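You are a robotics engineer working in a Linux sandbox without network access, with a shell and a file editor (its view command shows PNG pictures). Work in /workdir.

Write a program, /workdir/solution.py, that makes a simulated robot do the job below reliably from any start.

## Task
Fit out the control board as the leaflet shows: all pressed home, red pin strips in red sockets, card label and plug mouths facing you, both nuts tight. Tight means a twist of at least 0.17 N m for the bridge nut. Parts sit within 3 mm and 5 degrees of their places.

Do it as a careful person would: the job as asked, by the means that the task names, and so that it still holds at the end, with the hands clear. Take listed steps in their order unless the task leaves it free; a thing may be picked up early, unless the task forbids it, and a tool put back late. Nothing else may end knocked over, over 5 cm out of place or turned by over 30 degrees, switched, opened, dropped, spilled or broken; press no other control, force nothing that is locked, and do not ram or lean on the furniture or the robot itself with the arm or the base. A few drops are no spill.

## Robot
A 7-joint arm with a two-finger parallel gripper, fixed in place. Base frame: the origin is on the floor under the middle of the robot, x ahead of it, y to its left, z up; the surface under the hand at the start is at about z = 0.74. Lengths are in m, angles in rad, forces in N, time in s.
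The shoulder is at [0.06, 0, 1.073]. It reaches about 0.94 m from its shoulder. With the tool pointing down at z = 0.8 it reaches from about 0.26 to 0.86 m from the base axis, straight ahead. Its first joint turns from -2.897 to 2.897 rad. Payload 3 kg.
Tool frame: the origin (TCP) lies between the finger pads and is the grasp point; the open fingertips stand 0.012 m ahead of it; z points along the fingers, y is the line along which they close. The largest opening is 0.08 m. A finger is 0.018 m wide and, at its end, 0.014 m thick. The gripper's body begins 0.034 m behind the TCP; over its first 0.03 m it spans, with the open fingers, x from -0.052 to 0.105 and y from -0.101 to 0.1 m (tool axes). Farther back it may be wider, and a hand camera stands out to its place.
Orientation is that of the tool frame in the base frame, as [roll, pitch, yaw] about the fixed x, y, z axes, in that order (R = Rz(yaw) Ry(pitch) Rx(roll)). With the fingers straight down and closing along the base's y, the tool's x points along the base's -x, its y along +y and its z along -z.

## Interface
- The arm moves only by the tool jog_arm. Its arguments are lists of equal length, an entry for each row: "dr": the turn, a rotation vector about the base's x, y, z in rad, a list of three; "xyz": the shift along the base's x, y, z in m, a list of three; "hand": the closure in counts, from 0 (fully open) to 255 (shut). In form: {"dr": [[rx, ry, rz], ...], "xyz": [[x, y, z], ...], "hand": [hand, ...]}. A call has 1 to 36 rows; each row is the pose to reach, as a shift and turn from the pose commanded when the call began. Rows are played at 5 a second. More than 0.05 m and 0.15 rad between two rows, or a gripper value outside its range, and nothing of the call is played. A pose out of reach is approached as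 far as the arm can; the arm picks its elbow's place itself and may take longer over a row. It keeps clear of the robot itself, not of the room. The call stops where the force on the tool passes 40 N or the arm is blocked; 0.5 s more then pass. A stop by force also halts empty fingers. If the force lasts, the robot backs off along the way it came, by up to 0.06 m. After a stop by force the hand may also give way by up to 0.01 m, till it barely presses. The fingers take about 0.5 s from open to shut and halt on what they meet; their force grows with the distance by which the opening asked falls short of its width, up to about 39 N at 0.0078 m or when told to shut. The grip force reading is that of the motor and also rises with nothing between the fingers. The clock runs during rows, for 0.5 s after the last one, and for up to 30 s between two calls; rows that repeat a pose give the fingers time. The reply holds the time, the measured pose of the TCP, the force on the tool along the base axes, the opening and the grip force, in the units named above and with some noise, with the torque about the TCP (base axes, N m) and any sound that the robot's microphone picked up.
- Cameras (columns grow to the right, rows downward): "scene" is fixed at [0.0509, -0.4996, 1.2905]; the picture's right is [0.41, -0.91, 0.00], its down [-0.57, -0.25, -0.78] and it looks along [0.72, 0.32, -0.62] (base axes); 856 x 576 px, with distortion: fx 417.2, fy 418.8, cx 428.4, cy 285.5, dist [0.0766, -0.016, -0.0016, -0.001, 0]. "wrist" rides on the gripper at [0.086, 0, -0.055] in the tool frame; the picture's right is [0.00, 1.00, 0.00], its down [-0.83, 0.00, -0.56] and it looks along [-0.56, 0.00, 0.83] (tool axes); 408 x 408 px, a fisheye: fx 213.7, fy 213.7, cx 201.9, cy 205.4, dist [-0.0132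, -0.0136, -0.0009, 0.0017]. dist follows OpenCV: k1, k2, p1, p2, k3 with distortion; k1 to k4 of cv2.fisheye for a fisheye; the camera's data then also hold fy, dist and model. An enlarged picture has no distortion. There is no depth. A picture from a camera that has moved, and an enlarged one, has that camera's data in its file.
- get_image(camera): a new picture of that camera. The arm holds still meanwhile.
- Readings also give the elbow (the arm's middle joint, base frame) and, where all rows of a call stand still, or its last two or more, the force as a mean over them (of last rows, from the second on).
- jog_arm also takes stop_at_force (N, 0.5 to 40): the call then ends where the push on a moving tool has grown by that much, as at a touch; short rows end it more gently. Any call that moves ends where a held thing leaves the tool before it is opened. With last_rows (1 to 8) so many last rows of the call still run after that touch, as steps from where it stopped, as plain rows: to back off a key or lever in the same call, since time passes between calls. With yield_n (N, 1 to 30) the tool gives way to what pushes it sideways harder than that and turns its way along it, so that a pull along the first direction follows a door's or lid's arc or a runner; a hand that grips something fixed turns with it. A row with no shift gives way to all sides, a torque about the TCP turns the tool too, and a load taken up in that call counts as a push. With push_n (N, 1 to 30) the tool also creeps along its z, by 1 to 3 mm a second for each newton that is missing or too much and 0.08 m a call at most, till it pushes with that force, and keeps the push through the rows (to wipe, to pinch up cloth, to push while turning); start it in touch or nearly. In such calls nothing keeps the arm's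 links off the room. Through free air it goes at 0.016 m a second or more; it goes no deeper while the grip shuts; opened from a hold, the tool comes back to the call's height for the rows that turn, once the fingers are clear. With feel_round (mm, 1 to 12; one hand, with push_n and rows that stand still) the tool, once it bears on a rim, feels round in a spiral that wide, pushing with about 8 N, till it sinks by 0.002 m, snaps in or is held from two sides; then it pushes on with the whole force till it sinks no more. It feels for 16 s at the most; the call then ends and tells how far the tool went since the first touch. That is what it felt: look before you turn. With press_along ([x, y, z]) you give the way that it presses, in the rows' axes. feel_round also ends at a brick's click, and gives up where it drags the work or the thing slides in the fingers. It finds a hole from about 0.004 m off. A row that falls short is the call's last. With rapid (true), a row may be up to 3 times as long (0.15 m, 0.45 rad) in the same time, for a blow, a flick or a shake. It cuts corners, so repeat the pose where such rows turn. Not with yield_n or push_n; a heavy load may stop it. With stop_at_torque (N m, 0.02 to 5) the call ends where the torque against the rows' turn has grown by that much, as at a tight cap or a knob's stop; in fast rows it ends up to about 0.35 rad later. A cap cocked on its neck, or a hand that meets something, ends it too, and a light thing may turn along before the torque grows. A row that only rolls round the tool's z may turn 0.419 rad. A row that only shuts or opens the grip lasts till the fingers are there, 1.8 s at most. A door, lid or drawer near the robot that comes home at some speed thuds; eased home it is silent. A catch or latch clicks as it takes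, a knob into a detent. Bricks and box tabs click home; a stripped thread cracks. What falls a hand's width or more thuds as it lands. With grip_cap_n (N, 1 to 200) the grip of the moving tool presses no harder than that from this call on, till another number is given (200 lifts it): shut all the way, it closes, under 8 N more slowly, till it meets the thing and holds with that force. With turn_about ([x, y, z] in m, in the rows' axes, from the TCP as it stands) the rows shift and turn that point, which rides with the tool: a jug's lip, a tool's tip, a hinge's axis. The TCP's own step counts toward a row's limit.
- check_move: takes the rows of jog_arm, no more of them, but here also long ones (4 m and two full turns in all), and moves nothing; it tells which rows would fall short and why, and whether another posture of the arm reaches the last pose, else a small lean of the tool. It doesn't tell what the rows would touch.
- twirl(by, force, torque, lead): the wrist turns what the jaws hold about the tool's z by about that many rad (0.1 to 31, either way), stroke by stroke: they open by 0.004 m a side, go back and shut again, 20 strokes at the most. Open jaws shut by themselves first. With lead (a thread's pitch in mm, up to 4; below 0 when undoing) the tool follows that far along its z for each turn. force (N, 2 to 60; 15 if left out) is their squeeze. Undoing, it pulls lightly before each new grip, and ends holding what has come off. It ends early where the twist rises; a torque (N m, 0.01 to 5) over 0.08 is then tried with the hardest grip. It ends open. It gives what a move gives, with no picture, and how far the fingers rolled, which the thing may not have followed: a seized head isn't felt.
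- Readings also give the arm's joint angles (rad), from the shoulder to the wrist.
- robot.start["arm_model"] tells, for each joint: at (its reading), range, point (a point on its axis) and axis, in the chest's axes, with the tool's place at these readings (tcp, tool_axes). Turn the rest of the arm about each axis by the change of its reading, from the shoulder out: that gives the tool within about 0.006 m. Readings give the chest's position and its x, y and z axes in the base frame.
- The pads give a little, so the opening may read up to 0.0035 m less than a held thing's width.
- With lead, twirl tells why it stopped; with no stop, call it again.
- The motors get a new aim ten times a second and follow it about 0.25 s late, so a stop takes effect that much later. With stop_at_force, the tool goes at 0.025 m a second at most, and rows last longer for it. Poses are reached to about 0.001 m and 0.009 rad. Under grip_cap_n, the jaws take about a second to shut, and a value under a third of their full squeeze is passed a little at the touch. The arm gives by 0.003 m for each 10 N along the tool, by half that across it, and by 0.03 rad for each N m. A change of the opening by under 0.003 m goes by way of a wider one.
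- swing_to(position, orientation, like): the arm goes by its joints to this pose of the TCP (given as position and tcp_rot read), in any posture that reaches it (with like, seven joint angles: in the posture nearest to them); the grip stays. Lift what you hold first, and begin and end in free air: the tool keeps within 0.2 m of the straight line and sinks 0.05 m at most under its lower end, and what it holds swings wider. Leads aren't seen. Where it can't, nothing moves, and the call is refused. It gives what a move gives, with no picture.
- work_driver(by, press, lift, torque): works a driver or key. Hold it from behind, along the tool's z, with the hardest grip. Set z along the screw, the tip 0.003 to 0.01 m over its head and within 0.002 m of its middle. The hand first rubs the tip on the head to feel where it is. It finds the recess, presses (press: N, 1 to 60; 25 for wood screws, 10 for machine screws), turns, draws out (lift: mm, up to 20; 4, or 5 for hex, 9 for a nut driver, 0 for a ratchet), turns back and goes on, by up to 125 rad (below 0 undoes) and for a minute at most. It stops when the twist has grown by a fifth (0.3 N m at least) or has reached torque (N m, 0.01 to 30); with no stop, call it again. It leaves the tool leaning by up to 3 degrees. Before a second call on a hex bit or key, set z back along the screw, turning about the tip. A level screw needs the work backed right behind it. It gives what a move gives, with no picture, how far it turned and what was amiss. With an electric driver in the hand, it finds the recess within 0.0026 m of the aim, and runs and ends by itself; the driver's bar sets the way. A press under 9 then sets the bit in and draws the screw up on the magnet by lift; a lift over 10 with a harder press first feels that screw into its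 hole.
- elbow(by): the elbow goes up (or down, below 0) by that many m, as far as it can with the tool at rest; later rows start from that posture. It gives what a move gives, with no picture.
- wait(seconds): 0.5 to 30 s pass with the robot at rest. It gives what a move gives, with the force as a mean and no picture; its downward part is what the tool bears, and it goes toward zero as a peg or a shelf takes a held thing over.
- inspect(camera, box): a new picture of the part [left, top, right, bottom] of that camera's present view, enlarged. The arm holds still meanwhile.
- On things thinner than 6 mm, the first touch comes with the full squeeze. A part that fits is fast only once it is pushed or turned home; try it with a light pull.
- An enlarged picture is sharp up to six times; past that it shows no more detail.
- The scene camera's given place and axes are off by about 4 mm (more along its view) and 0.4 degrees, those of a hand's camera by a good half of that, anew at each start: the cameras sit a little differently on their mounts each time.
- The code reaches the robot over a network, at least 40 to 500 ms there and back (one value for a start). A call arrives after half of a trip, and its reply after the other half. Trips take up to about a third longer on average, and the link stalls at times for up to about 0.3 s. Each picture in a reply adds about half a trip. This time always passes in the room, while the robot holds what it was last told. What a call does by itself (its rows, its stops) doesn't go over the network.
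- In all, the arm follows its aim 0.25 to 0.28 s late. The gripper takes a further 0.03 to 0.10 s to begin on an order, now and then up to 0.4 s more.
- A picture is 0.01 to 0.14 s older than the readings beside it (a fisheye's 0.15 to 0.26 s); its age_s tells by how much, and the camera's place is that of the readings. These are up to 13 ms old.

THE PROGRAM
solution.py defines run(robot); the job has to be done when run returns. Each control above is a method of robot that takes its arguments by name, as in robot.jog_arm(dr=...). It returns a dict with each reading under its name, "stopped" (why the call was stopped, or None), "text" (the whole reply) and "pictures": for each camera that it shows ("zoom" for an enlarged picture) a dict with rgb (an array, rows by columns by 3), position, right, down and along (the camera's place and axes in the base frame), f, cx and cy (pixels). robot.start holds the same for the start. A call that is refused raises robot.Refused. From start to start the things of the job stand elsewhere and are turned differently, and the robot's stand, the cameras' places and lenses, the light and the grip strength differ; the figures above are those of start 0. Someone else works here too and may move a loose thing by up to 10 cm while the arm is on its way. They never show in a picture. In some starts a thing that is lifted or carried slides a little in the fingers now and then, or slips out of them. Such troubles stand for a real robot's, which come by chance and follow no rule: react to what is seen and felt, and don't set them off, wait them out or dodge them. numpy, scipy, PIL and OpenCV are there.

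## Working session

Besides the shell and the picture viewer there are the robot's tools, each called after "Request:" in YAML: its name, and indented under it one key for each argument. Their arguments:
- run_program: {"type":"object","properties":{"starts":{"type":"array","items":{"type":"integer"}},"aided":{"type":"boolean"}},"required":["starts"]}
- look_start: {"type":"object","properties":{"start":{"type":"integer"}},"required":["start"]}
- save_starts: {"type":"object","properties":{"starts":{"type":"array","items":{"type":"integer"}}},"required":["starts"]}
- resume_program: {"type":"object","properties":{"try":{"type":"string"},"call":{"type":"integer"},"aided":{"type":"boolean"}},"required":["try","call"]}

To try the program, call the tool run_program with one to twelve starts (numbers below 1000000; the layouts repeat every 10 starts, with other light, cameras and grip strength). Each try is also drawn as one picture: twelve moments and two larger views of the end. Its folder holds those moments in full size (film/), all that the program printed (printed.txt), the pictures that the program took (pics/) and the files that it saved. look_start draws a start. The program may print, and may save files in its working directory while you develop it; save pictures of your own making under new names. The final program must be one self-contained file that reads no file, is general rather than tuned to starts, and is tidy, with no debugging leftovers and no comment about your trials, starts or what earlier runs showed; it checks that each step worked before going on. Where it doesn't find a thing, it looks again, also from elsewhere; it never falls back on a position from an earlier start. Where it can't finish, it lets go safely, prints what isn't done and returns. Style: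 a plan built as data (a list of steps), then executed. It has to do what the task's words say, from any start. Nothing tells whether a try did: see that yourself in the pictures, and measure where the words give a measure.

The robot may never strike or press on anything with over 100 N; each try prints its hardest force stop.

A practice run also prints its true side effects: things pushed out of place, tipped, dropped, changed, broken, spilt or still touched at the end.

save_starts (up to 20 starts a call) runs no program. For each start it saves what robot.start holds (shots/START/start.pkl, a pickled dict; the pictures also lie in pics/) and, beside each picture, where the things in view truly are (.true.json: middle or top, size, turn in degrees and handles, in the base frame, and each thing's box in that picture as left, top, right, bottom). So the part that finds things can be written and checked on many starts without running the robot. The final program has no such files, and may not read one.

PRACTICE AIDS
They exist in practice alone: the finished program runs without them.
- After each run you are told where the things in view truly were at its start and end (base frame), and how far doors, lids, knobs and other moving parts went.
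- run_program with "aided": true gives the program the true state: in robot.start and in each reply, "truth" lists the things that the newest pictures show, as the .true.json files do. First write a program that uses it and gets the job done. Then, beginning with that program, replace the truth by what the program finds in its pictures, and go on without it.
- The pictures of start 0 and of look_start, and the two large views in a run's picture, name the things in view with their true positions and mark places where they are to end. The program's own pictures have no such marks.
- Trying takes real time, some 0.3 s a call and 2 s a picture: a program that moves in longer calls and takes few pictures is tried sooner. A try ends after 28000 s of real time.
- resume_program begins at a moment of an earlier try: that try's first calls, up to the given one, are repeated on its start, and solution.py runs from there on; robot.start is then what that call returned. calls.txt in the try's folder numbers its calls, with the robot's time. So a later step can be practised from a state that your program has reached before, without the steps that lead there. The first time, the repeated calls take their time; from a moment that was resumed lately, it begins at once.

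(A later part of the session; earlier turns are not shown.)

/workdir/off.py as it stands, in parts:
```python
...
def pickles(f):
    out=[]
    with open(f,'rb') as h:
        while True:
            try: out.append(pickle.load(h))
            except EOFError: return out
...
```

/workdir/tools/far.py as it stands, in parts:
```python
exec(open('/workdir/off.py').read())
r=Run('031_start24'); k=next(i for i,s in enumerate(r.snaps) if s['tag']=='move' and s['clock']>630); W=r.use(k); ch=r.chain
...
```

```bash
cd /workdir; awk '/STEP 6/{exit} {print}' runs/033_start3/log.txt | grep -v identify | cut -c1-210
```

```text
   0.0   1.5 p37 === STEP 0 blue driver
   0.0   2.0 p37 MOVE socket blue driver (737.3 300.5 8.2|1.9 0.1 -131.8) -> [704.  74.] [y y48 p-0>y94 p-0 a110 w12.5 o25.7 c0.0]
  10.7   2.0 p37 swing [-0.   -0.    0.    0.   -0.01  0.    0.01]
  13.0   2.6 p38  over s189 e0.98 c0.90 l254 dinf [ 0.   -0.05 -0.  ] TRUE blue stepper d d[-0.2 -0.3 -1.2] dyaw -0 tilt 2/2 z[ 7. 29.]
  25.8   2.6 p38  weight 2.50
  27.9   2.6 p38  CAUGHT
  31.4   2.6 p38 TROUBLE in take it is caught in its tray s189 e0.98 c0.90 l254 dinf
  31.4   2.6 p38 STEP TROUBLE it is caught in its tray
  48.8   2.8 p43 swing [-0.   -0.    0.   -0.    0.    0.01 -0.  ]
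  58.9   3.0 p48 swing [ 0.14  0.   -0.14 -0.01 -0.01  0.01  0.01]
  65.5   3.1 p53 travel (666.7 -332.4 360.2|180.0 0.0 180.0) err 2.9 [ 0.05 -0.   -0.06  0.01  0.03 -0.01 -0.02]
  71.4   3.2 p56 travel (690.0 70.0 360.2|180.0 0.0 180.0) err 2.4 [-0.13  0.    0.15  0.01 -0.04 -0.01  0.02]
  77.0   3.3 p59 travel (609.9 427.8 360.2|180.0 0.0 180.0) err 2.9 [-0.25  0.    0.33  0.02 -0.15 -0.01  0.08]
  77.0   3.3 p62 swept 39
  91.8   8.9 p64 travel (706.9 230.3 122.6|180.0 0.0 180.0) err 2.1 [-0.21  0.01  0.24  0.01 -0.2  -0.    0.12]
  91.8   9.8 p66 surveyed; missing []
  91.8  10.3 p66 MOVE table blue driver (737.9 300.7 8.4|2.5 -0.3 -132.9) -> [420.  70.] [x y137 p50>y-13 p48 a90 w14.0 o30.3 c4.7]
 102.8  10.4 p67  over s192 e0.93 c0.86 l331 dinf [ 0.28 -0.04 -0.  ] TRUE blue stepper d d[-1.  -0.6 -1.3] dyaw -0 tilt 2/3 z[ 7. 29.]
 119.5  10.4 p67  weight 1.61
 121.4  10.4 p67  CAUGHT
 137.8  10.5 p67  weight 1.60
 139.7  10.5 p67  CAUGHT
 156.1  10.5 p67  weight 1.79
 158.1  10.5 p67  CAUGHT
 174.3  10.5 p67  weight 1.72
 174.3  10.5 p67    ! jog_arm  stopped in row 7: the force on the tool changed by as much as was asked; the commanded pose now lies on the row's line, as far alo [0.1, 0.5, -0.3]
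 176.9  10.5 p67  CAUGHT
 196.1  10.6 p67  weight 2.14
 196.1  10.6 p67    ! jog_arm  stopped in row 15: the force on the tool changed by as much as was asked; the commanded pose now lies on the row's line, as far al [0.8, -0.1, 1.1]
 199.8  10.6 p67  CAUGHT
 202.8  10.6 p67 TROUBLE in take it is caught in its tray s192 e0.93 c0.86 l331 dinf
 202.8  10.6 p67 STEP TROUBLE it is caught in its tray
 214.9  10.6 p67 travel (430.0 344.0 360.2|180.0 0.0 180.0) err 2.3 [-0.25  0.    0.24 -0.    0.03 -0.   -0.02]
 221.7  10.7 p72 travel (430.0 -70.0 360.2|180.0 0.0 180.0) err 3.2 [ 0.33 -0.02 -0.29 -0.   -0.17  0.    0.15]
 230.8  10.9 p77 swing [ 0.04 -0.   -0.04 -0.    0.01  0.   -0.01]
 237.4  11.0 p82 travel (597.5 -444.9 360.2|180.0 0.0 180.0) err 2.2 [-0.02 -0.    0.02  0.01 -0.01 -0.01  0.01]
 243.0  11.1 p85 travel (650.0 -70.0 360.2|180.0 0.0 180.0) err 2.6 [-0.21  0.    0.22 -0.01 -0.03  0.01  0.02]
 251.0  11.2 p88 swing [-0.01 -0.    0.01 -0.   -0.    0.    0.  ]
 252.2  11.3 p91 swept 68
 264.2  18.1 p91 travel (688.1 304.2 122.6|180.0 0.0 180.0) err 4.0 [-0.   -0.01  0.    0.02 -0.   -0.01 -0.  ]
 268.6  18.2 p94 travel (757.2 184.5 122.6|180.0 0.0 180.0) err 4.1 [ 0.02  0.   -0.02  0.    0.01 -0.01 -0.01]
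 272.2  18.2 p96 travel (779.8 194.3 122.6|180.0 0.0 180.0) err 2.3 [ 0.01 -0.   -0.02  0.01  0.01 -0.01 -0.01]
 281.0  18.4 p98 travel (503.6 135.4 118.6|180.0 0.0 180.0) err 3.8 [ 0.02  0.01 -0.02 -0.   -0.01 -0.    0.01]
 286.0  19.7 p99 travel (572.0 17.2 121.4|180.0 0.0 180.0) err 3.7 [ 0.1   0.   -0.09 -0.    0.04 -0.   -0.02]
 286.0  20.7 p100 surveyed; missing []
 286.0  21.2 p100 MOVE table blue driver (555.6 136.2 0.2|-0.0 -0.0 2.3) -> [420.  70.] [x y-88 p-0>y2 p0 a125 w14.0 o30.3 c2.2]
 294.3  21.3 p101  over s190 e0.94 c0.74 l325 dinf [ 0.13 -0.03  0.  ] TRUE blue stepper d d[ 0.4  0.7 -0.2] dyaw -0 tilt 0/0 z[ 0. 22.]
 306.9  21.3 p101  took 13.1 [-0.72  0.    0.1 ]
 319.5  21.3 p101   push 2  [-90.1 -243.7 -0.4|-0.1 0.1 178.6] d [ 0.1 -0.3 -1.9] [-0.4  0.1  1.8] 
 330.6  21.4 p102 travel (395.8 -9.8 120.5|180.0 0.0 -177.6) err 2.0 [ 0.34 -0.02 -0.38  0.   -0.17  0.01  0.12]
 330.6  21.9 p103 MOVE socket blue driver (419.1 70.3 0.2|0.0 -0.0 92.4) -> [704.  74.] [y y92 p-0>y-86 p0 a110 w12.5 o25.4 c0.0]
 338.9  22.0 p103 swing [ 0.01 -0.01 -0.01  0.   -0.01  0.01  0.01]
 341.3  22.0 p103 travel (419.1 70.3 52.4|-180.0 0.0 -87.6) err 2.1 [ 0.01  0.   -0.01 -0.01  0.03  0.01 -0.03]
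 341.3  22.0 p104  over s192 e0.96 c0.94 l257 dinf [-0.02 -0.08  0.  ] TRUE blue stepper d d[ 0.7  0.1 -0.2] dyaw -0 tilt 0/0 z[ 0. 22.]
 353.9  22.1 p104  took 11.0 [0.2 0.  0.4]
 364.0  22.2 p105  load s117 e0.88 c0.94 l167 dinf [-0.   -0.    1.19] [117, 97, 78, 43, 8]  TRUE blue stepper d d[-0.2 -0.1 -0.4] dyaw 0 tilt 0/0 z[32. 54.]
 364.0  22.2 p105  fixture s747 e0.82 c0.69 l854 dinf [0.66 0.3 ]
 368.6  22.2 p105   push 6 y1 [-74.5 40.0 19.9|0.2 0.0 0.1] d [-0.2  0.3 -1.3] [-0.6 -0.   5.1] 
 368.6  22.3 p105    ! jog_arm snap  [-1.5, 1.0, 18.9]
 372.1  22.3 p105   push 18 y1 [-75.8 40.2 14.1|0.3 -0.3 0.2] d [ 0.   1.4 -5.8] [-1.5  0.6 15.8] snap
 374.5  22.3 p105   push 2 y1 [-75.8 40.2 14.1|0.0 -0.3 0.2] d [0.1 0.  0. ] [2.3 0.9 3.5] 
 386.2  22.3 p105   push 6 y1 [-74.8 40.7 48.4|179.7 -0.2 179.9] d [ 0.  -0.1  0. ] [-0.8 -0.2  5.2] 
 388.9  22.3 p105   push 18 y1 [-74.9 40.7 48.2|179.7 0.2 179.9] d [ 0.   0.1 -0.2] [-1.5  0.2 17. ] 
 390.9  22.3 p105   push 2 y1 [-74.6 40.1 48.5|-179.8 0.3 180.0] d [-0.6 -0.3  0.3] [1.  0.4 4.7] 
 393.6  22.3 p105  top True
 393.6  22.4 p106 FITTED blue driver True s144 e0.91 c0.82 l229 dinf [-74.9 40.2 14.8|0.5 -0.7 0.1] tight s144 e0.92 c0.80 l230 dinf TRUE blue stepper d d[-0.6  0.1 -0.5] dyaw 0 tilt 1/0 z[14. 36.]
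```

```bash
cd /workdir; grep -v "push" runs/033_start28/log.txt | cut -c1-230
```

```text
   0.0   1.4 p37 === STEP 16 fan bridge
   8.5   1.5 p37 swing [-0.01 -0.    0.01 -0.   -0.01  0.    0.01]
  17.7   2.4 p41 examined fan bridge s3229 e0.88 c0.81 l1882 dinf (538.1 380.7 12.2|-3.2 -1.9 60.6)
  17.7   3.9 p41 MOVE socket fan bridge (538.1 380.7 12.2|-3.2 -1.9 60.6) -> [673.  97.] [y y60 p-2>y-86 p-0 a72 w44.0 o54.0 c0.1]
  25.3   4.0 p42  over s1221 e0.92 c0.92 l511 dinf [-0.   -0.03 -0.  ] TRUE fan bridge d[-0.2  1.   0.6] dyaw -180 tilt 4/4 z[ 7. 32.]
  37.0   4.1 p42  took 43.0 [0.97 0.   0.41]
  46.0   4.1 p42 swing [ 0.01 -0.   -0.01  0.    0.    0.   -0.  ]
  48.0   4.2 p43  load s547 e0.90 c0.74 l321 dinf [ 0.  -0.  -0.3] [547, 547, 546, 292, -71]  TRUE fan bridge d[-0.3 -0.3  0.2] dyaw 180 tilt 1/0 z[71. 86.]
  48.0   4.3 p43  fixture s1720 e0.94 c0.89 l799 dinf [-0.63 -0.2 ]
  61.0   4.3 p44 FITTED fan bridge True s500 e0.88 c0.63 l463 dinf [-0.1 40.2 42.6|0.4 -0.0 0.4] tight s518 e0.87 c0.62 l535 dinf TRUE fan bridge d[-0.2 -0.3  0.2] dyaw -179 tilt 0/0 z[43. 57.]
  61.0   4.3 p44 === STEP 17 nut
  61.0   5.1 p44 MOVE socket nut (550.3 -156.0 4.1|0.0 -0.0 -14.7) -> [665. 202.] [y y15 p-0>y-86 p-0 a70 w23.2 o33.2 c0.0]
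  69.0   5.2 p45 TROUBLE in come_over the nut isn't where it was s58 e0.02 c1.00 l108 dinf
  69.0   5.2 p45 TROUBLE in take the nut isn't where it was s58 e0.02 c1.00 l108 dinf
  69.0   5.2 p45 STEP TROUBLE the nut isn't where it was
  83.8   5.4 p50 swing [-0.01  0.    0.01 -0.01  0.01  0.01  0.  ]
  91.5   5.5 p55 swing [-0.02  0.    0.03 -0.   -0.01  0.    0.01]
 107.3   5.8 p66 swing [ 0.01 -0.   -0.02 -0.    0.    0.   -0.  ]
 108.2   5.9 p69 swept 46
 120.7  11.5 p73 identify [ 551. -230.   13.] [70, 72] nut s357 e0.97 c1.00 l219 dinf (554.5 -220.1 3.7|0.0 -0.0 163.2);
 120.7  11.8 p73 identify [ 550. -208.   13.] [71, 73] nut s356 e0.97 c1.00 l219 dinf (554.5 -220.1 3.6|0.3 0.1 118.3);
 120.7  11.9 p73 surveyed; missing []
 120.7  12.4 p73 MOVE socket nut (554.5 -220.1 4.1|-0.0 0.0 163.2) -> [665. 202.] [y y163 p0>y-86 p-0 a70 w23.2 o33.2 c0.0]
 131.6  12.5 p74  over s134 e0.94 c1.00 l92 dinf [-0.27  0.12 -0.  ] TRUE red fuse d[-18.4  72.7  -4.6] dyaw -65 tilt 87/0 z[3. 9.]
 143.1  12.5 p74  took 22.5 [-0.59  0.    0.1 ]
 154.8  12.6 p75  load s101 e0.85 c0.84 l82 dinf [-0.    0.    0.37] [101, 101, 1, -9, -8]  TRUE gold stepper d d[-74.3   0.4 -63.4] dyaw 67 tilt 0/0 z[ 4. 26.]
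 154.8  12.7 p75  fixture s432 e0.84 c0.76 l384 dinf [ 0.05 -0.02]
 161.6  12.7 p75  twirl {'by': 25, 'force': 30, 'torque': 0.25, 'lead': 1} z 65.1 19.373 7 [-0.01, -0.03, -0.06] q7 2.07  None
 230.0  12.8 p75  twirl {'by': 25, 'force': 30, 'torque': 0.25, 'lead': 1} z 60.8 18.675 7 [-0.01, 0.02, -0.02] q7 1.96  None
 299.1  12.8 p75  twirl {'by': 25, 'force': 30, 'torque': 0.25, 'lead': 1} z 64.4 6.336 10 [0.0, -0.01, 0.01] q7 2.09  None
 364.3  12.9 p75  twirl {'by': 25, 'force': 30, 'torque': 0.25, 'lead': 1} z 63.5 9.931 7 [0.0, 0.0, 0.02] q7 0.02  None
 431.1  12.9 p75  twirl {'by': 25, 'force': 30, 'torque': 0.25, 'lead': 1} z 63.0 11.153 10 [-0.03, 0.03, 0.02] q7 -1.97  None
 508.3  12.9 p75  twirl {'by': 25, 'force': 30, 'torque': 0.25, 'lead': 1} z 62.8 5.149 4 [-0.01, -0.01, 0.01] q7 -1.04  the twist at the wrist rose to the torque asked for
 542.8  13.1 p76 travel (509.0 188.4 121.2|180.0 0.0 -91.6) err 0.6 [-0.43  0.02  0.41 -0.   -0.18  0.01  0.12]
 551.5  13.4 p79 examined board s8308 e0.93 c0.90 l3385 dinf (633.4 93.8 0.1|-0.0 -0.0 -85.7)
 555.1  13.6 p80 FITTED nut True s85 e0.95 c0.63 l113 dinf [-106.0 39.7 47.1|0.0 -0.5 0.0] tight s86 e0.95 c0.64 l113 dinf TRUE gold stepper d d[-74.6  -0.7 -38.4] dyaw 67 tilt 0/0 z[ 4. 26.]
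 555.1  13.6 p80 === STEP 18 nut
 555.1  14.8 p80 MOVE table nut (786.2 -370.7 0.1|0.0 -0.0 -53.0) -> [ 400. -300.] [y y-53 p-6>y7 p-6 a68 w23.2 o33.2 c2.5]
 565.1  14.8 p81  over s94 e0.86 c0.73 l111 dinf [0.07 0.15 0.  ] TRUE terminal plug d[-58.7 -55.    4.4] dyaw 148 tilt 0/0 z[ 0. 23.]
 570.2  14.9 p81   off 2.1 -> 2.1 [ 0.3  0.1 -0.2]
 576.8  14.9 p81  took 23.0 [ 0.27  0.   -0.04]
 598.7  15.3 p83 identify [ 400. -300.    7.] [82, 83] nut s246 e0.91 c0.77 l226 dinf (400.7 -299.5 -0.3|0.0 0.0 -163.6);
 598.7  15.5 p83 MOVE socket nut (400.7 -299.5 0.1|-0.0 -0.0 -163.6) -> [680. -10.] [y y-134 p-0>y-86 p-0 a70 w23.2 o33.2 c0.0]
 607.9  15.6 p84  over s111 e0.94 c0.78 l108 dinf [-0.36 -0.14  0.  ] TRUE red fuse d[-145.4   38.2   -0.6] dyaw -98 tilt 87/0 z[3. 9.]
 619.4  15.7 p84  took 22.8 [-0.74  0.    0.4 ]
 625.4  15.8 p85  load s75 e0.83 c0.72 l82 dinf [ 0.   -0.    0.26] [75, 75, 8, 9, 10]  TRUE blue fuse d[103.4  15.4 -72.4] dyaw -33 tilt 87/0 z[3. 9.]
 625.4  15.8 p85  fixture s112 e0.87 c0.77 l136 dinf [ 0.61 -0.05]
 632.2  15.8 p85  twirl {'by': 25, 'force': 30, 'torque': 0.25, 'lead': 1} z 65.8 19.722 7 [0.0, 0.02, 0.02] q7 2.08  None
 702.5  15.9 p85  twirl {'by': 25, 'force': 30, 'torque': 0.25, 'lead': 1} z 60.9 18.85 7 [0.0, -0.02, -0.03] q7 2.06  None
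 770.9  16.0 p85  twirl {'by': 25, 'force': 30, 'torque': 0.25, 'lead': 1} z 64.3 9.076 8 [0.01, -0.01, -0.01] q7 -1.83  the twist at the wrist rose to the torque asked for
 850.2  16.1 p86 travel (523.0 -16.9 121.2|180.0 0.0 -65.1) err 1.0 [-0.44  0.01  0.42 -0.   -0.15  0.01  0.11]
 855.5  16.1 p87 swing [-0.   -0.01  0.    0.   -0.01  0.    0.  ]
 861.8  16.4 p89 examined board s8235 e0.90 c0.88 l3677 dinf (633.1 93.2 0.1|-0.0 -0.0 -86.1)
 865.4  16.5 p90 FITTED nut True s106 e0.95 c0.73 l109 dinf [106.0 40.0 46.6|-0.5 -0.5 -0.0] tight s106 e0.94 c0.73 l109 dinf TRUE blue fuse d[100.8  16.1 -47.5] dyaw -33 tilt 87/0 z[3. 9.]
 865.4  16.5 p90 === STEP 12 memory stick
 865.4  17.6 p90 MOVE socket memory stick (581.0 -274.6 4.9|0.0 0.0 -91.4) -> [594.  -6.] [y y-91 p0>y-86 p-0 a288 w7.9 o17.9 c0.0]
 875.7  17.6 p90 swing [ 0.02 -0.   -0.02 -0.    0.01  0.   -0.01]
 877.9  17.7 p91  over s83 e0.96 c0.90 l65 dinf [-0.07 -0.05  0.  ] TRUE red fuse d[ 21.1 -29.5 -18. ] dyaw -171 tilt 87/0 z[3. 9.]
 889.4  17.7 p91  took 7.6 [-0.46  0.    0.42]
 894.5  17.8 p92  load s60 e0.84 c0.90 l31 dinf [0.   0.   0.19] [60, 60, 29, 29, 21]  TRUE blue fuse d[112.8 101.7 -44.2] dyaw -33 tilt 87/0 z[3. 9.]
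 894.5  17.8 p92  fixture s791 e0.94 c0.87 l386 dinf [ 0.15 -0.33]
 898.5  17.8 p92    ! jog_arm snap  [-0.5, 1.4, 18.2]
 922.1  17.9 p92  top True
 922.1  17.9 p93 FITTED memory stick True s86 e0.98 c0.94 l62 dinf [94.1 -45.8 13.7|1.2 -0.2 0.2] tight s84 e0.97 c0.94 l62 dinf TRUE blue fuse d[112.8 102.1 -26.5] dyaw -33 tilt 87/0 z[3. 9.]
 922.1  17.9 p93 === STEP 13 memory card
 922.1  28.8 p93 MOVE table memory card (582.4 -216.8 3.9|-0.0 0.0 -89.9) -> [ 400. -300.] [x y1 p3>y0 p3 a903 w24.0 o30.0 c6.0]
 939.3  28.8 p94  over s195 e0.93 c0.87 l188 dinf [0.15 0.02 0.  ] TRUE red fuse d[ 78.1 -31.4 -13.9] dyaw -172 tilt 87/0 z[3. 9.]
 944.5  28.8 p94   off 0.7 -> 0.7 [-0.1 -0.4 -0. ]
 953.6  28.8 p94  took 23.8 [ 0.28  0.   -1.  ]
 970.9  28.9 p94 travel (347.4 -300.4 125.2|180.0 0.0 180.0) err 2.2 [-0.01  0.    0.02  0.   -0.01 -0.01  0.01]
 974.1  29.3 p96 identify [ 400. -300.   16.] [95, 96] memory card s565 e0.99 c0.85 l491 d388 (398.3 -300.0 1.1|-90.1 -0.1 -90.4);
 974.1  59.6 p96 MOVE table memory card (398.3 -300.0 1.2|-90.0 0.0 -90.4) -> [ 642. -104.] [x y-0 p-0>y30 p0 a27 w24.0 o34.0 c3.3]
1007.7  59.7 p97  over s255 e0.99 c0.81 l235 dinf [-0.11  0.15  0.  ] TRUE red fuse d[136.7   5.1   4.8] dyaw -172 tilt 87/90 z[3. 9.]
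1012.6  59.7 p97   off 0.6 -> 0.6 [ 0.3  0.2 -0. ]
1019.0  59.7 p97  took 23.1 [-0.22  0.   -0.2 ]
1032.5  59.8 p97   off 0.0 -> 1.1 [0.2 0.1 0.4]
1042.4  60.2 p99 identify [656. -97.  14.] [98, 99] memory card s576 e0.98 c0.87 l488 d379 (641.6 -104.8 14.9|-91.4 0.0 -60.4);
1042.4 143.7 p99 MOVE table memory card (641.6 -104.8 14.9|-91.4 0.0 -60.4) -> [ 642. -104.] [x y30 p1>y30 p-0 a27 w24.0 o34.0 c3.3]
1075.5 143.8 p100  over s276 e0.99 c0.86 l235 dinf [-0.    0.01 -0.  ] TRUE blue fuse d[ 47.5 -15.1  -8.5] dyaw -59 tilt 87/91 z[3. 9.]
1080.6 143.8 p100   off 1.5 -> 1.5 [ 0.3  0.  -0.1]
1087.2 143.8 p100  took 23.2 [ 1.04  0.   -0.01]
1097.5 143.8 p100   off 0.0 -> 0.9 [ 0.2 -0.  -0.2]
1107.6 144.2 p102 identify [656. -97.  14.] [101, 102] memory card s562 e0.98 c0.86 l486 d365 (641.8 -104.5 14.4|-91.2 -0.0 -60.3);
1107.6 219.1 p102 MOVE table memory card (641.8 -104.5 14.4|-91.2 -0.0 -60.3) -> [ 642. -105.] [x y30 p1>y30 p-0 a27 w24.0 o34.0 c3.3]
1140.7 219.2 p103  over s278 e0.99 c0.87 l234 dinf [ 0.02  0.17 -0.  ] TRUE blue fuse d[ 47.3 -15.4  -8.1] dyaw -59 tilt 87/91 z[3. 9.]
1145.8 219.2 p103   off 1.2 -> 1.2 [-0.  -0.1 -0.1]
1149.6 219.2 p103 Traceback (most recent call last):
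  File "solution.py", line 2688, in run
    try: _run(Spy(robot))
         ~~~~^^^^^^^^^^^^
  File "solution.py", line 2768, in _run
    print('step', number, job.carry_out(step))
                          ~~~~~~~~~~~~~^^^^^^
  File "solution.py", line 2481, in carry_out
    if self.advance(step):
       ~~~~~~~~~~~~^^^^^^
  File "solution.py", line 2742, in advance
    try: return _advance(self, step)
                ~~~~~~~~^^^^^^^^^^^^
  File "solution.py", line 2521, in advance
    self.rearrange(move)
    ~~~~~~~~~~~~~~^^^^^^
  File "solution.py", line 2540, in rearrange
    handler.take(move)
    ~~~~~~~~~~~~^^^^^^
  File "solution.py", line 2664, in new
    try: r = old(self, *a, **k)
             ~~~^^^^^^^^^^^^^^^
  File "solution.py", line 2240, in take
    if self.comes_alone(empty):
       ~~~~~~~~~~~~~~~~^^^^^^^
  File "solution.py", line 2664, in new
    try: r = old(self, *a, **k)
             ~~~^^^^^^^^^^^^^^^
  File "solution.py", line 2223, in comes_alone
    arm.play(arm.plumb(above, 3 * MM) + [above] * 2)
    ~~~~~~~~^^^^^^^^^^^^^^^^^^^^^^^^^^^^^^^^^^^^^^^^
  File "solution.py", line 1416, in play
    if stopped := self.jog(rows, **options):
                  ~~~~~~~~^^^^^^^^^^^^^^^^^
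  File "solution.py", line 1398, in jog
    reply = self.robot.jog_arm(
        xyz=[(row[:3, 3] - aim[:3, 3]).tolist() for row in rows[:count]],
        dr=[rotvec(row[:3, :3] @ aim[:3, :3].T).tolist() for row in rows[:count]],
        hand=[int(round(255 * np.clip(1 - self.asked / WIDEST, 0, 1)))] * count, **options)
  File "solution.py", line 2683, in g
    if r.get('clock', 0) > DEV.get('limit', 1e9): raise SystemExit('time limit')
                                                  ^^^^^^^^^^^^^^^^^^^^^^^^^^^^^^
SystemExit: time limit
```

```bash
cd /workdir; cat /tmp/tw.py; python /tmp/tw.py 033_start28 031_start20 031_start25 031_start26 031_start27 031_start28 2>&1 | cut -c1-220; python - <<'EOF'
exec(open('/workdir/off.py').read())
for c in pickles('/workdir/runs/033_start28/calls.pkl'):
    if c['call'][0]=='twirl': print(c['text'][:420].replace('\n',' | '), '\n')
EOF
```

```text
import sys, pickle, numpy as np
def pickles(f):
    out=[]
    with open(f,'rb') as h:
        while True:
            try: out.append(pickle.load(h))
            except EOFError: return out
for d in sys.argv[1:]:
    C=pickles('/workdir/runs/%s/calls.pkl'%d); print('##',d); first=True
    for i,c in enumerate(C):
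        if c['call'][0]=='twirl':
            if first and len(sys.argv)==2: print(c['text'][:1500]); print(c.keys()); first=False
            T=c.get('truth') or ()
            n=[t for t in T if 'nut' in t['name'] and np.linalg.norm(np.array(t['centre'][:2])-c['position'][:2])<.02]; b=[t for t in T if t['name']=='control board']
            print(i+1,'%.0f'%c['clock'],np.round(np.array(c['position'])*1000-[0,0,740],1),np.round(np.degrees(c['tcp_rot'])).astype(int),'roll %.1f'%c['fingers rolled'],c['strokes'],'o%.0f'%(c['opening']*1000),[(np.round(np.array(t['centre'])*1000-[0,0,740],1).tolist(),t['yaw']) for t in n+b],str(c['stopped'])[:30],[ (k,v) for k,v in c.items() if 'twist' in k or 'torque' in k])
## 033_start28
104 229 [665.3 203.   65.1] [-180    0   63] roll 19.4 7 o36 [([633.0, 94.0, 30.0], -86.0)] None []
106 298 [666.2 202.4  60.8] [-180   -1   73] roll 18.7 7 o36 [([634.0, 94.0, 30.0], -86.0)] None []
108 362 [663.5 202.1  64.4] [180   0  40] roll 6.3 10 o36 [([633.0, 95.0, 30.0], -86.0)] None []
110 430 [664.3 202.7  63.5] [ 180    0 -174] roll 9.9 7 o36 [([633.0, 95.0, 30.0], -86.0)] None []
112 507 [666.8 201.4  63. ] [-180    0  -32] roll 11.2 10 o36 [([633.0, 93.0, 30.0], -86.0)] None []
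114 534 [665.5 200.6  62.8] [-180    0  -92] roll 5.1 4 o36 [([633.0, 93.0, 30.0], -86.0)] the twist at the wrist rose to []
167 701 [679.7 -10.6  65.8] [-179    1   44] roll 19.7 7 o37 [([633.0, 93.0, 30.0], -86.0)] None []
169 770 [680.1 -10.9  60.9] [180   0  43] roll 18.9 7 o36 [([633.0, 92.0, 30.0], -86.0)] None []
171 842 [679.9 -11.9  64.3] [180   0 -65] roll 9.1 8 o37 [([633.0, 90.0, 30.0], -86.0)] the twist at the wrist rose to []
## 031_start20
1143 2658 [689.7 119.6  65. ] [180   0  63] roll 16.2 6 o38 [([656.0, 12.0, 30.0], -87.0)] None []
1145 2719 [689.4 120.1  61.2] [-180    0   63] roll 15.7 6 o37 [([656.0, 12.0, 30.0], -86.0)] None []
1147 2782 [689.8 120.2  63.5] [-180    0  167] roll 11.8 6 o37 [([656.0, 12.0, 30.0], -87.0)] None []
1149 2845 [690.5 121.7  65.4] [-180    0 -171] roll 12.1 7 o37 [([657.0, 14.0, 30.0], -87.0)] the twist at the wrist rose to []
1328 3240 [701.6 -90.2  65.6] [-180   -1   43] roll 19.7 7 o37 [([656.0, 14.0, 30.0], -87.0)] None []
1330 3311 [702.  -89.7  61.8] [-180    0   42] roll 18.9 7 o36 [([656.0, 14.0, 30.0], -87.0)] None []
1332 3355 [701.8 -90.4  63.5] [ 180    0 -177] roll 3.8 5 o37 [([657.0, 13.0, 30.0], -87.0)] the twist at the wrist rose to []
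## 031_start25
1261 2751 [615.8 -51.3  65.1] [-180    0   38] roll 19.7 7 o37 [([660.0, 53.0, 30.0], 88.0)] None []
1263 2813 [616.2 -50.7  62.2] [-179   -1   37] roll 15.7 6 o37 [([660.0, 53.0, 30.0], 87.0)] None []
1265 2881 [611.9 -54.5  63.7] [-180    0   37] roll 15.7 7 o36 [([659.0, 51.0, 30.0], 87.0)] None []
1267 2929 [611.6 -53.4  64.4] [-180    0 -164] roll 6.7 5 o36 [([659.0, 50.0, 30.0], 86.0)] the twist at the wrist rose to []
1318 3100 [626.1 158.3  63.3] [-179    0   56] roll 16.8 6 o36 [([659.0, 50.0, 30.0], 86.0)] None []
1320 3170 [625.3 157.8  61.7] [-180    0   65] roll 18.7 7 o36 [([659.0, 50.0, 30.0], 86.0)] None []
1322 3223 [625.4 158.1  62.7] [-180    0  140] roll 4.8 7 o36 [([658.0, 50.0, 30.0], 86.0)] the twist at the wrist rose to []
## 031_start26
1354 2921 [410.8   1.6  65.2] [-180    1   53] roll 21.1 7 o36 [([519.0, -32.0, 30.0], 4.0)] None []
1356 2982 [4.095e+02 2.000e-01 6.180e+01] [-180    0   32] roll 16.1 6 o36 [([518.0, -33.0, 30.0], 4.0)] None []
1358 3049 [407.4   1.3  66.4] [-180    0   31] roll 15.7 6 o36 [([516.0, -32.0, 30.0], 3.0)] None []
1360 3119 [405.9   1.8  66.6] [-180    0   31] roll 15.7 6 o37 [([515.0, -32.0, 30.0], 3.0)] None []
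1362 3178 [405.6   4.2  67.2] [-180    0 -153] roll 9.5 6 o36 [([513.0, -31.0, 30.0], 3.0)] the twist at the wrist rose to []
1411 3350 [617.4  14.4  63.5] [-180    0   42] roll 18.2 7 o36 [([514.0, -30.0, 30.0], 3.0)] None []
1413 3414 [617.9  14.4  62.4] [180   0  41] roll 15.7 6 o38 [([514.0, -31.0, 30.0], 3.0)] None []
1415 3478 [618.2  14.4  63.8] [180   0 145] roll 11.8 6 o37 [([514.0, -30.0, 30.0], 2.0)] None []
1417 3542 [618.1  13.3  64.2] [-180    0   45] roll 17.5 7 o36 [([514.0, -30.0, 30.0], 2.0)] None []
1419 3578 [619.1  14.1  63.9] [-180    0  158] roll 4.3 4 o37 [([514.0, -30.0, 30.0], 2.0)] the twist at the wrist rose to []
## 031_start27
1144 2411 [690.6  -4.4  64. ] [180   0  53] roll 18.2 7 o36 [([578.0, 9.0, 30.0], -166.0)] None []
1146 2472 [690.1  -4.7  64.2] [180   0  52] roll 15.7 6 o36 [([578.0, 9.0, 30.0], -166.0)] None []
1148 2535 [691.1  -4.6  63.3] [-180    0   51] roll 15.7 6 o36 [([578.0, 9.0, 30.0], -166.0)] None []
1150 2574 [690.7  -5.4  63.8] [180   0 137] roll 4.7 4 o37 [([579.0, 9.0, 30.0], -167.0)] the twist at the wrist rose to []
1213 2766 [485.4 -55.1  63.5] [-180    1   22] roll 16.6 6 o37 [([579.0, 8.0, 30.0], -166.0)] None []
1215 2829 [484.8 -56.1  61. ] [-180    0   31] roll 15.5 6 o37 [([579.0, 8.0, 30.0], -166.0)] None []
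1217 2880 [484.7 -56.1  62.6] [180   0  83] roll 8.5 5 o37 [([578.0, 8.0, 30.0], -166.0)] the twist at the wrist rose to []
## 031_start28
1055 2124 [665.9 203.1  65.3] [-179    0   63] roll 19.4 7 o37 [([633.0, 94.0, 30.0], -86.0)] None []
1057 2193 [665.6 202.   61.1] [-180    0   73] roll 18.7 7 o37 [([633.0, 94.0, 30.0], -86.0)] None []
1059 2259 [666.7 203.   63.7] [180  -1  73] roll 15.7 6 o36 [([634.0, 94.0, 30.0], -86.0)] None []
1061 2320 [668.6 204.7  63.5] [180   0  73] roll 15.7 6 o37 [([634.0, 96.0, 30.0], -87.0)] None []
1063 2368 [668.9 204.9  63.2] [180   0 141] roll 8.2 5 o37 [([634.0, 97.0, 30.0], -87.0)] the twist at the wrist rose to []
1112 2536 [678.9  -7.1  64.7] [-180   -1   43] roll 19.7 7 o37 [([634.0, 97.0, 30.0], -87.0)] None []
1114 2606 [679.4  -6.5  60.8] [-180    0   52] roll 18.7 7 o36 [([634.0, 97.0, 30.0], -87.0)] None []
1116 2672 [677.6  -8.5  64. ] [180  -1  51] roll 15.7 6 o36 [([634.0, 96.0, 30.0], -88.0)] None []
1118 2734 [676.6 -10.2  64. ] [180   0  50] roll 15.7 6 o37 [([634.0, 95.0, 30.0], -88.0)] None []
1120 2798 [675.2 -11.2  63.8] [-180    0   50] roll 15.7 6 o37 [([634.0, 94.0, 30.0], -89.0)] None []
1122 2858 [674.  -13.4  65.3] [-180    0   50] roll 12.6 7 o37 [([634.0, 93.0, 30.0], -90.0)] None []
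clock: 228.8 | position: [0.6653, 0.203, 0.8051] | tcp_rot: [-3.133, -0.007, 1.107] | ft_force: [0.0, -0.2, -0.5] | mean force: [0.15, -0.2, -0.01] | moment: [-0.01, -0.03, -0.06] | opening: 0.0357 | gripper_force: 0.1 | joint angles: [0.717, 0.71, -0.417, 1.84, 0.45, 0.686, 2.07] | elbow: [0.2778, 0.1492, 1.2634] | chest position: [-0.0001, 0.0, 1.073] | chest axes: [[1.0, 0.0, 0.0], [0.0, 1.0, 0.0], [0.0, 0.0, 1.0]] | fingers rolled: 19.3 

clock: 297.7 | position: [0.6662, 0.2024, 0.8008] | tcp_rot: [-3.133, -0.011, 1.272] | ft_force: [0.2, 0.0, 0.2] | mean force: [0.23, -0.07, -0.33] | moment: [-0.01, 0.02, -0.02] | opening: 0.0357 | gripper_force: 0.0 | joint angles: [0.632, 0.698, -0.326, 1.841, 0.365, 0.661, 1.957] | elbow: [0.2896, 0.1348, 1.264] | chest position: [-0.0001, 0.0, 1.073] | chest axes: [[1.0, 0.0, 0.0], [0.0, 1.0, 0.0], [0.0, 0.0, 1.0]] | fingers rolled: 18 

clock: 362.3 | position: [0.6635, 0.2021, 0.8044] | tcp_rot: [3.138, -0.007, 0.691] | ft_force: [-0.1, -1.0, -0.1] | mean force: [-0.11, 0.08, 0.18] | moment: [0.0, -0.01, 0.01] | opening: 0.0357 | gripper_force: 0.1 | joint angles: [1.332, 1.299, -1.243, 1.775, 1.36, 1.197, 2.093] | elbow: [0.2052, 0.283, 1.1333] | chest position: [-0.0001, 0.0, 1.073] | chest axes: [[1.0, 0.0, 0.0], [0.0, 1.0, 0.0], [0.0, 0.0, 1.0]] | fingers rolled: 6.33 

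clock: 429.9 | position: [0.6643, 0.2027, 0.8035] | tcp_rot: [3.141, 0.005, -3.042] | ft_force: [0.5, -0.5, -1.2] | mean force: [0.0, 0.29, -0.32] | moment: [0.0, 0.0, 0.02] | opening: 0.0357 | gripper_force: 0.0 | joint angles: [0.621, 0.682, -0.309, 1.857, 0.323, 0.644, 0.019] | elbow: [0.2868, 0.1318, 1.2685] | chest position: [-0.0001, 0.0, 1.073] | chest axes: [[1.0, 0.0, 0.0], [0.0, 1.0, 0.0], [0.0, 0.0, 1.0]] | fingers rolled: 9.931 |  

clock: 507.1 | position: [0.6668, 0.2014, 0.803] | tcp_rot: [-3.141, 0.005, -0.567] | ft_force: [0.6, -0.8, -0.1] | mean force: [-0.13, -0.04, 0.17] | moment: [-0.03, 0.03, 0.02] | opening: 0.0357 | gripper_force: 0.0 | joint angles: [-0.105, 0.728, 0.449, 1.833, -0.464, 0.691, -1.965] | elbow: [0.33, 0.0081, 1.259] | chest position: [-0.0001, 0.0, 1.073] | chest axes: [[1.0, 0.0, 0.0], [0.0, 1.0, 0.0], [0.0, 0.0, 1.0]] | fingers rolled: 11 

clock: 534.2 | position: [0.6655, 0.2006, 0.8028] | tcp_rot: [-3.141, 0.0, -1.599] | ft_force: [0.0, -0.3, 0.1] | mean force: [0.08, 0.16, 0.04] | moment: [-0.01, -0.01, 0.01] | opening: 0.0357 | gripper_force: 0.0 | joint angles: [0.051, 0.682, 0.281, 1.852, -0.293, 0.648, -1.038] | elbow: [0.32, 0.0352, 1.2697] | chest position: [-0.0001, 0.0, 1.073] | chest axes: [[1.0, 0.0, 0.0], [0.0, 1.0, 0.0], [0.0, 0.0, 1.0]] | fingers rolled: 5.149 

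clock: 701.4 | position: [0.6797, -0.0106, 0.8058] | tcp_rot: [-3.131, 0.016, 0.766] | ft_force: [0.7, -0.7, -0.9] | mean force: [0.34, -0.02, -0.17] | moment: [0.0, 0.02, 0.02] | opening: 0.0367 | gripper_force: 0.1 | joint angles: [0.414, 0.679, -0.443, 1.904, 0.442, 0.675, 2.077] | elbow: [0.3094, 0.0704, 1.2708] | chest position: [-0.0001, 0.0, 1.073] | chest axes: [[1.0, 0.0, 0.0], [0.0, 1.0, 0.0], [0.0, 0.0, 1.0]] | fingers rolled: 19 

clock: 769.5 | position: [0.6801, -0.0109, 0.8009] | tcp_rot: [3.141, -0.002, 0.756] | ft_force: [-0.1, -0.5, 0.3] | mean force: [-0.15, -0.25, 0.09] | moment: [0.0, -0.02, -0.03] | opening: 0.0364 | gripper_force: 0.1 | joint angles: [0.428, 0.688, -0.454, 1.913, 0.483, 0.648, 2.058] | elbow: [0.3108, 0.0742, 1.2689] | chest position: [-0.0001, 0.0, 1.073] | chest axes: [[1.0, 0.0, 0.0], [0.0, 1.0, 0.0], [0.0, 0.0, 1.0]] | fingers rolled:  

clock: 841.8 | position: [0.6799, -0.0119, 0.8043] | tcp_rot: [3.142, 0.005, -1.136] | ft_force: [0.4, -0.1, 0.2] | mean force: [0.19, 0.05, -0.16] | moment: [0.01, -0.01, -0.01] | opening: 0.037 | gripper_force: 0.1 | joint angles: [-0.323, 0.642, 0.305, 1.927, -0.309, 0.62, -1.826] | elbow: [0.3081, -0.0561, 1.2787] | chest position: [-0.0001, 0.0, 1.073] | chest axes: [[1.0, 0.0, 0.0], [0.0, 1.0, 0.0], [0.0, 0.0, 1.0]] | fingers rolled:  
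```

```bash
cd /workdir; python - <<'EOF'
exec(open('/workdir/off.py').read())
C=pickles('/workdir/runs/033_start28/calls.pkl')
for c in C:
    if c['call'][0]=='twirl':
        t=c['text']; i=t.find('fingers rolled'); j=t.find('truth'); print(t[i:i+520].replace('\n',' | '), '\n')
print([k for k in c])
EOF
grep -n "NUT = \|def nut" -A6 src/20_models.py | head -30
```

```text
fingers rolled: 19.373 | strokes: 7 

fingers rolled: 18.675 | strokes: 7 

fingers rolled: 6.336 | strokes: 10 

fingers rolled: 9.931 | strokes: 7 

fingers rolled: 11.153 | strokes: 10 

fingers rolled: 5.149 | strokes: 4 | stopped: the twist at the wrist rose to the torque asked for 

fingers rolled: 19.722 | strokes: 7 

fingers rolled: 18.85 | strokes: 7 

fingers rolled: 9.076 | strokes: 8 | stopped: the twist at the wrist rose to the torque asked for 

['stopped', 'clock', 'position', 'tcp_rot', 'ft_force', 'mean force', 'moment', 'opening', 'gripper_force', 'joint angles', 'elbow', "joints allow a turn about the tool's z of", 'truth', 'call']
55:def nut():
56-    return [disc("metal", 0, 0, 23.2, 3.1, 13.1), disc("metal", 0, 0, 12, 0, 3.1), disc("any", 0, 0, 6.6, 13.1, 13.1)]
57-
58-
59-def bridge():
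60-    solids = [box("orange", 0, 0, 232, 44, 0, 4.3)]
61-    for s in SIDES:
--
146:NUT = Kind("nut", nut())
147-BRIDGE = Kind("fan bridge", bridge(), step=3)
148-COLOURLESS = (RELAY, RADIO, NUT)
149-LEAFLET = Kind("leaflet", [box("any", 0, 1, 420, 2, 0, 295)], step=8)
150-LEAFLET_FOOT = Kind("leaflet's foot", [box("any", 0, 95, 420, 194, 0, 6)], step=20)
151-
152-
```

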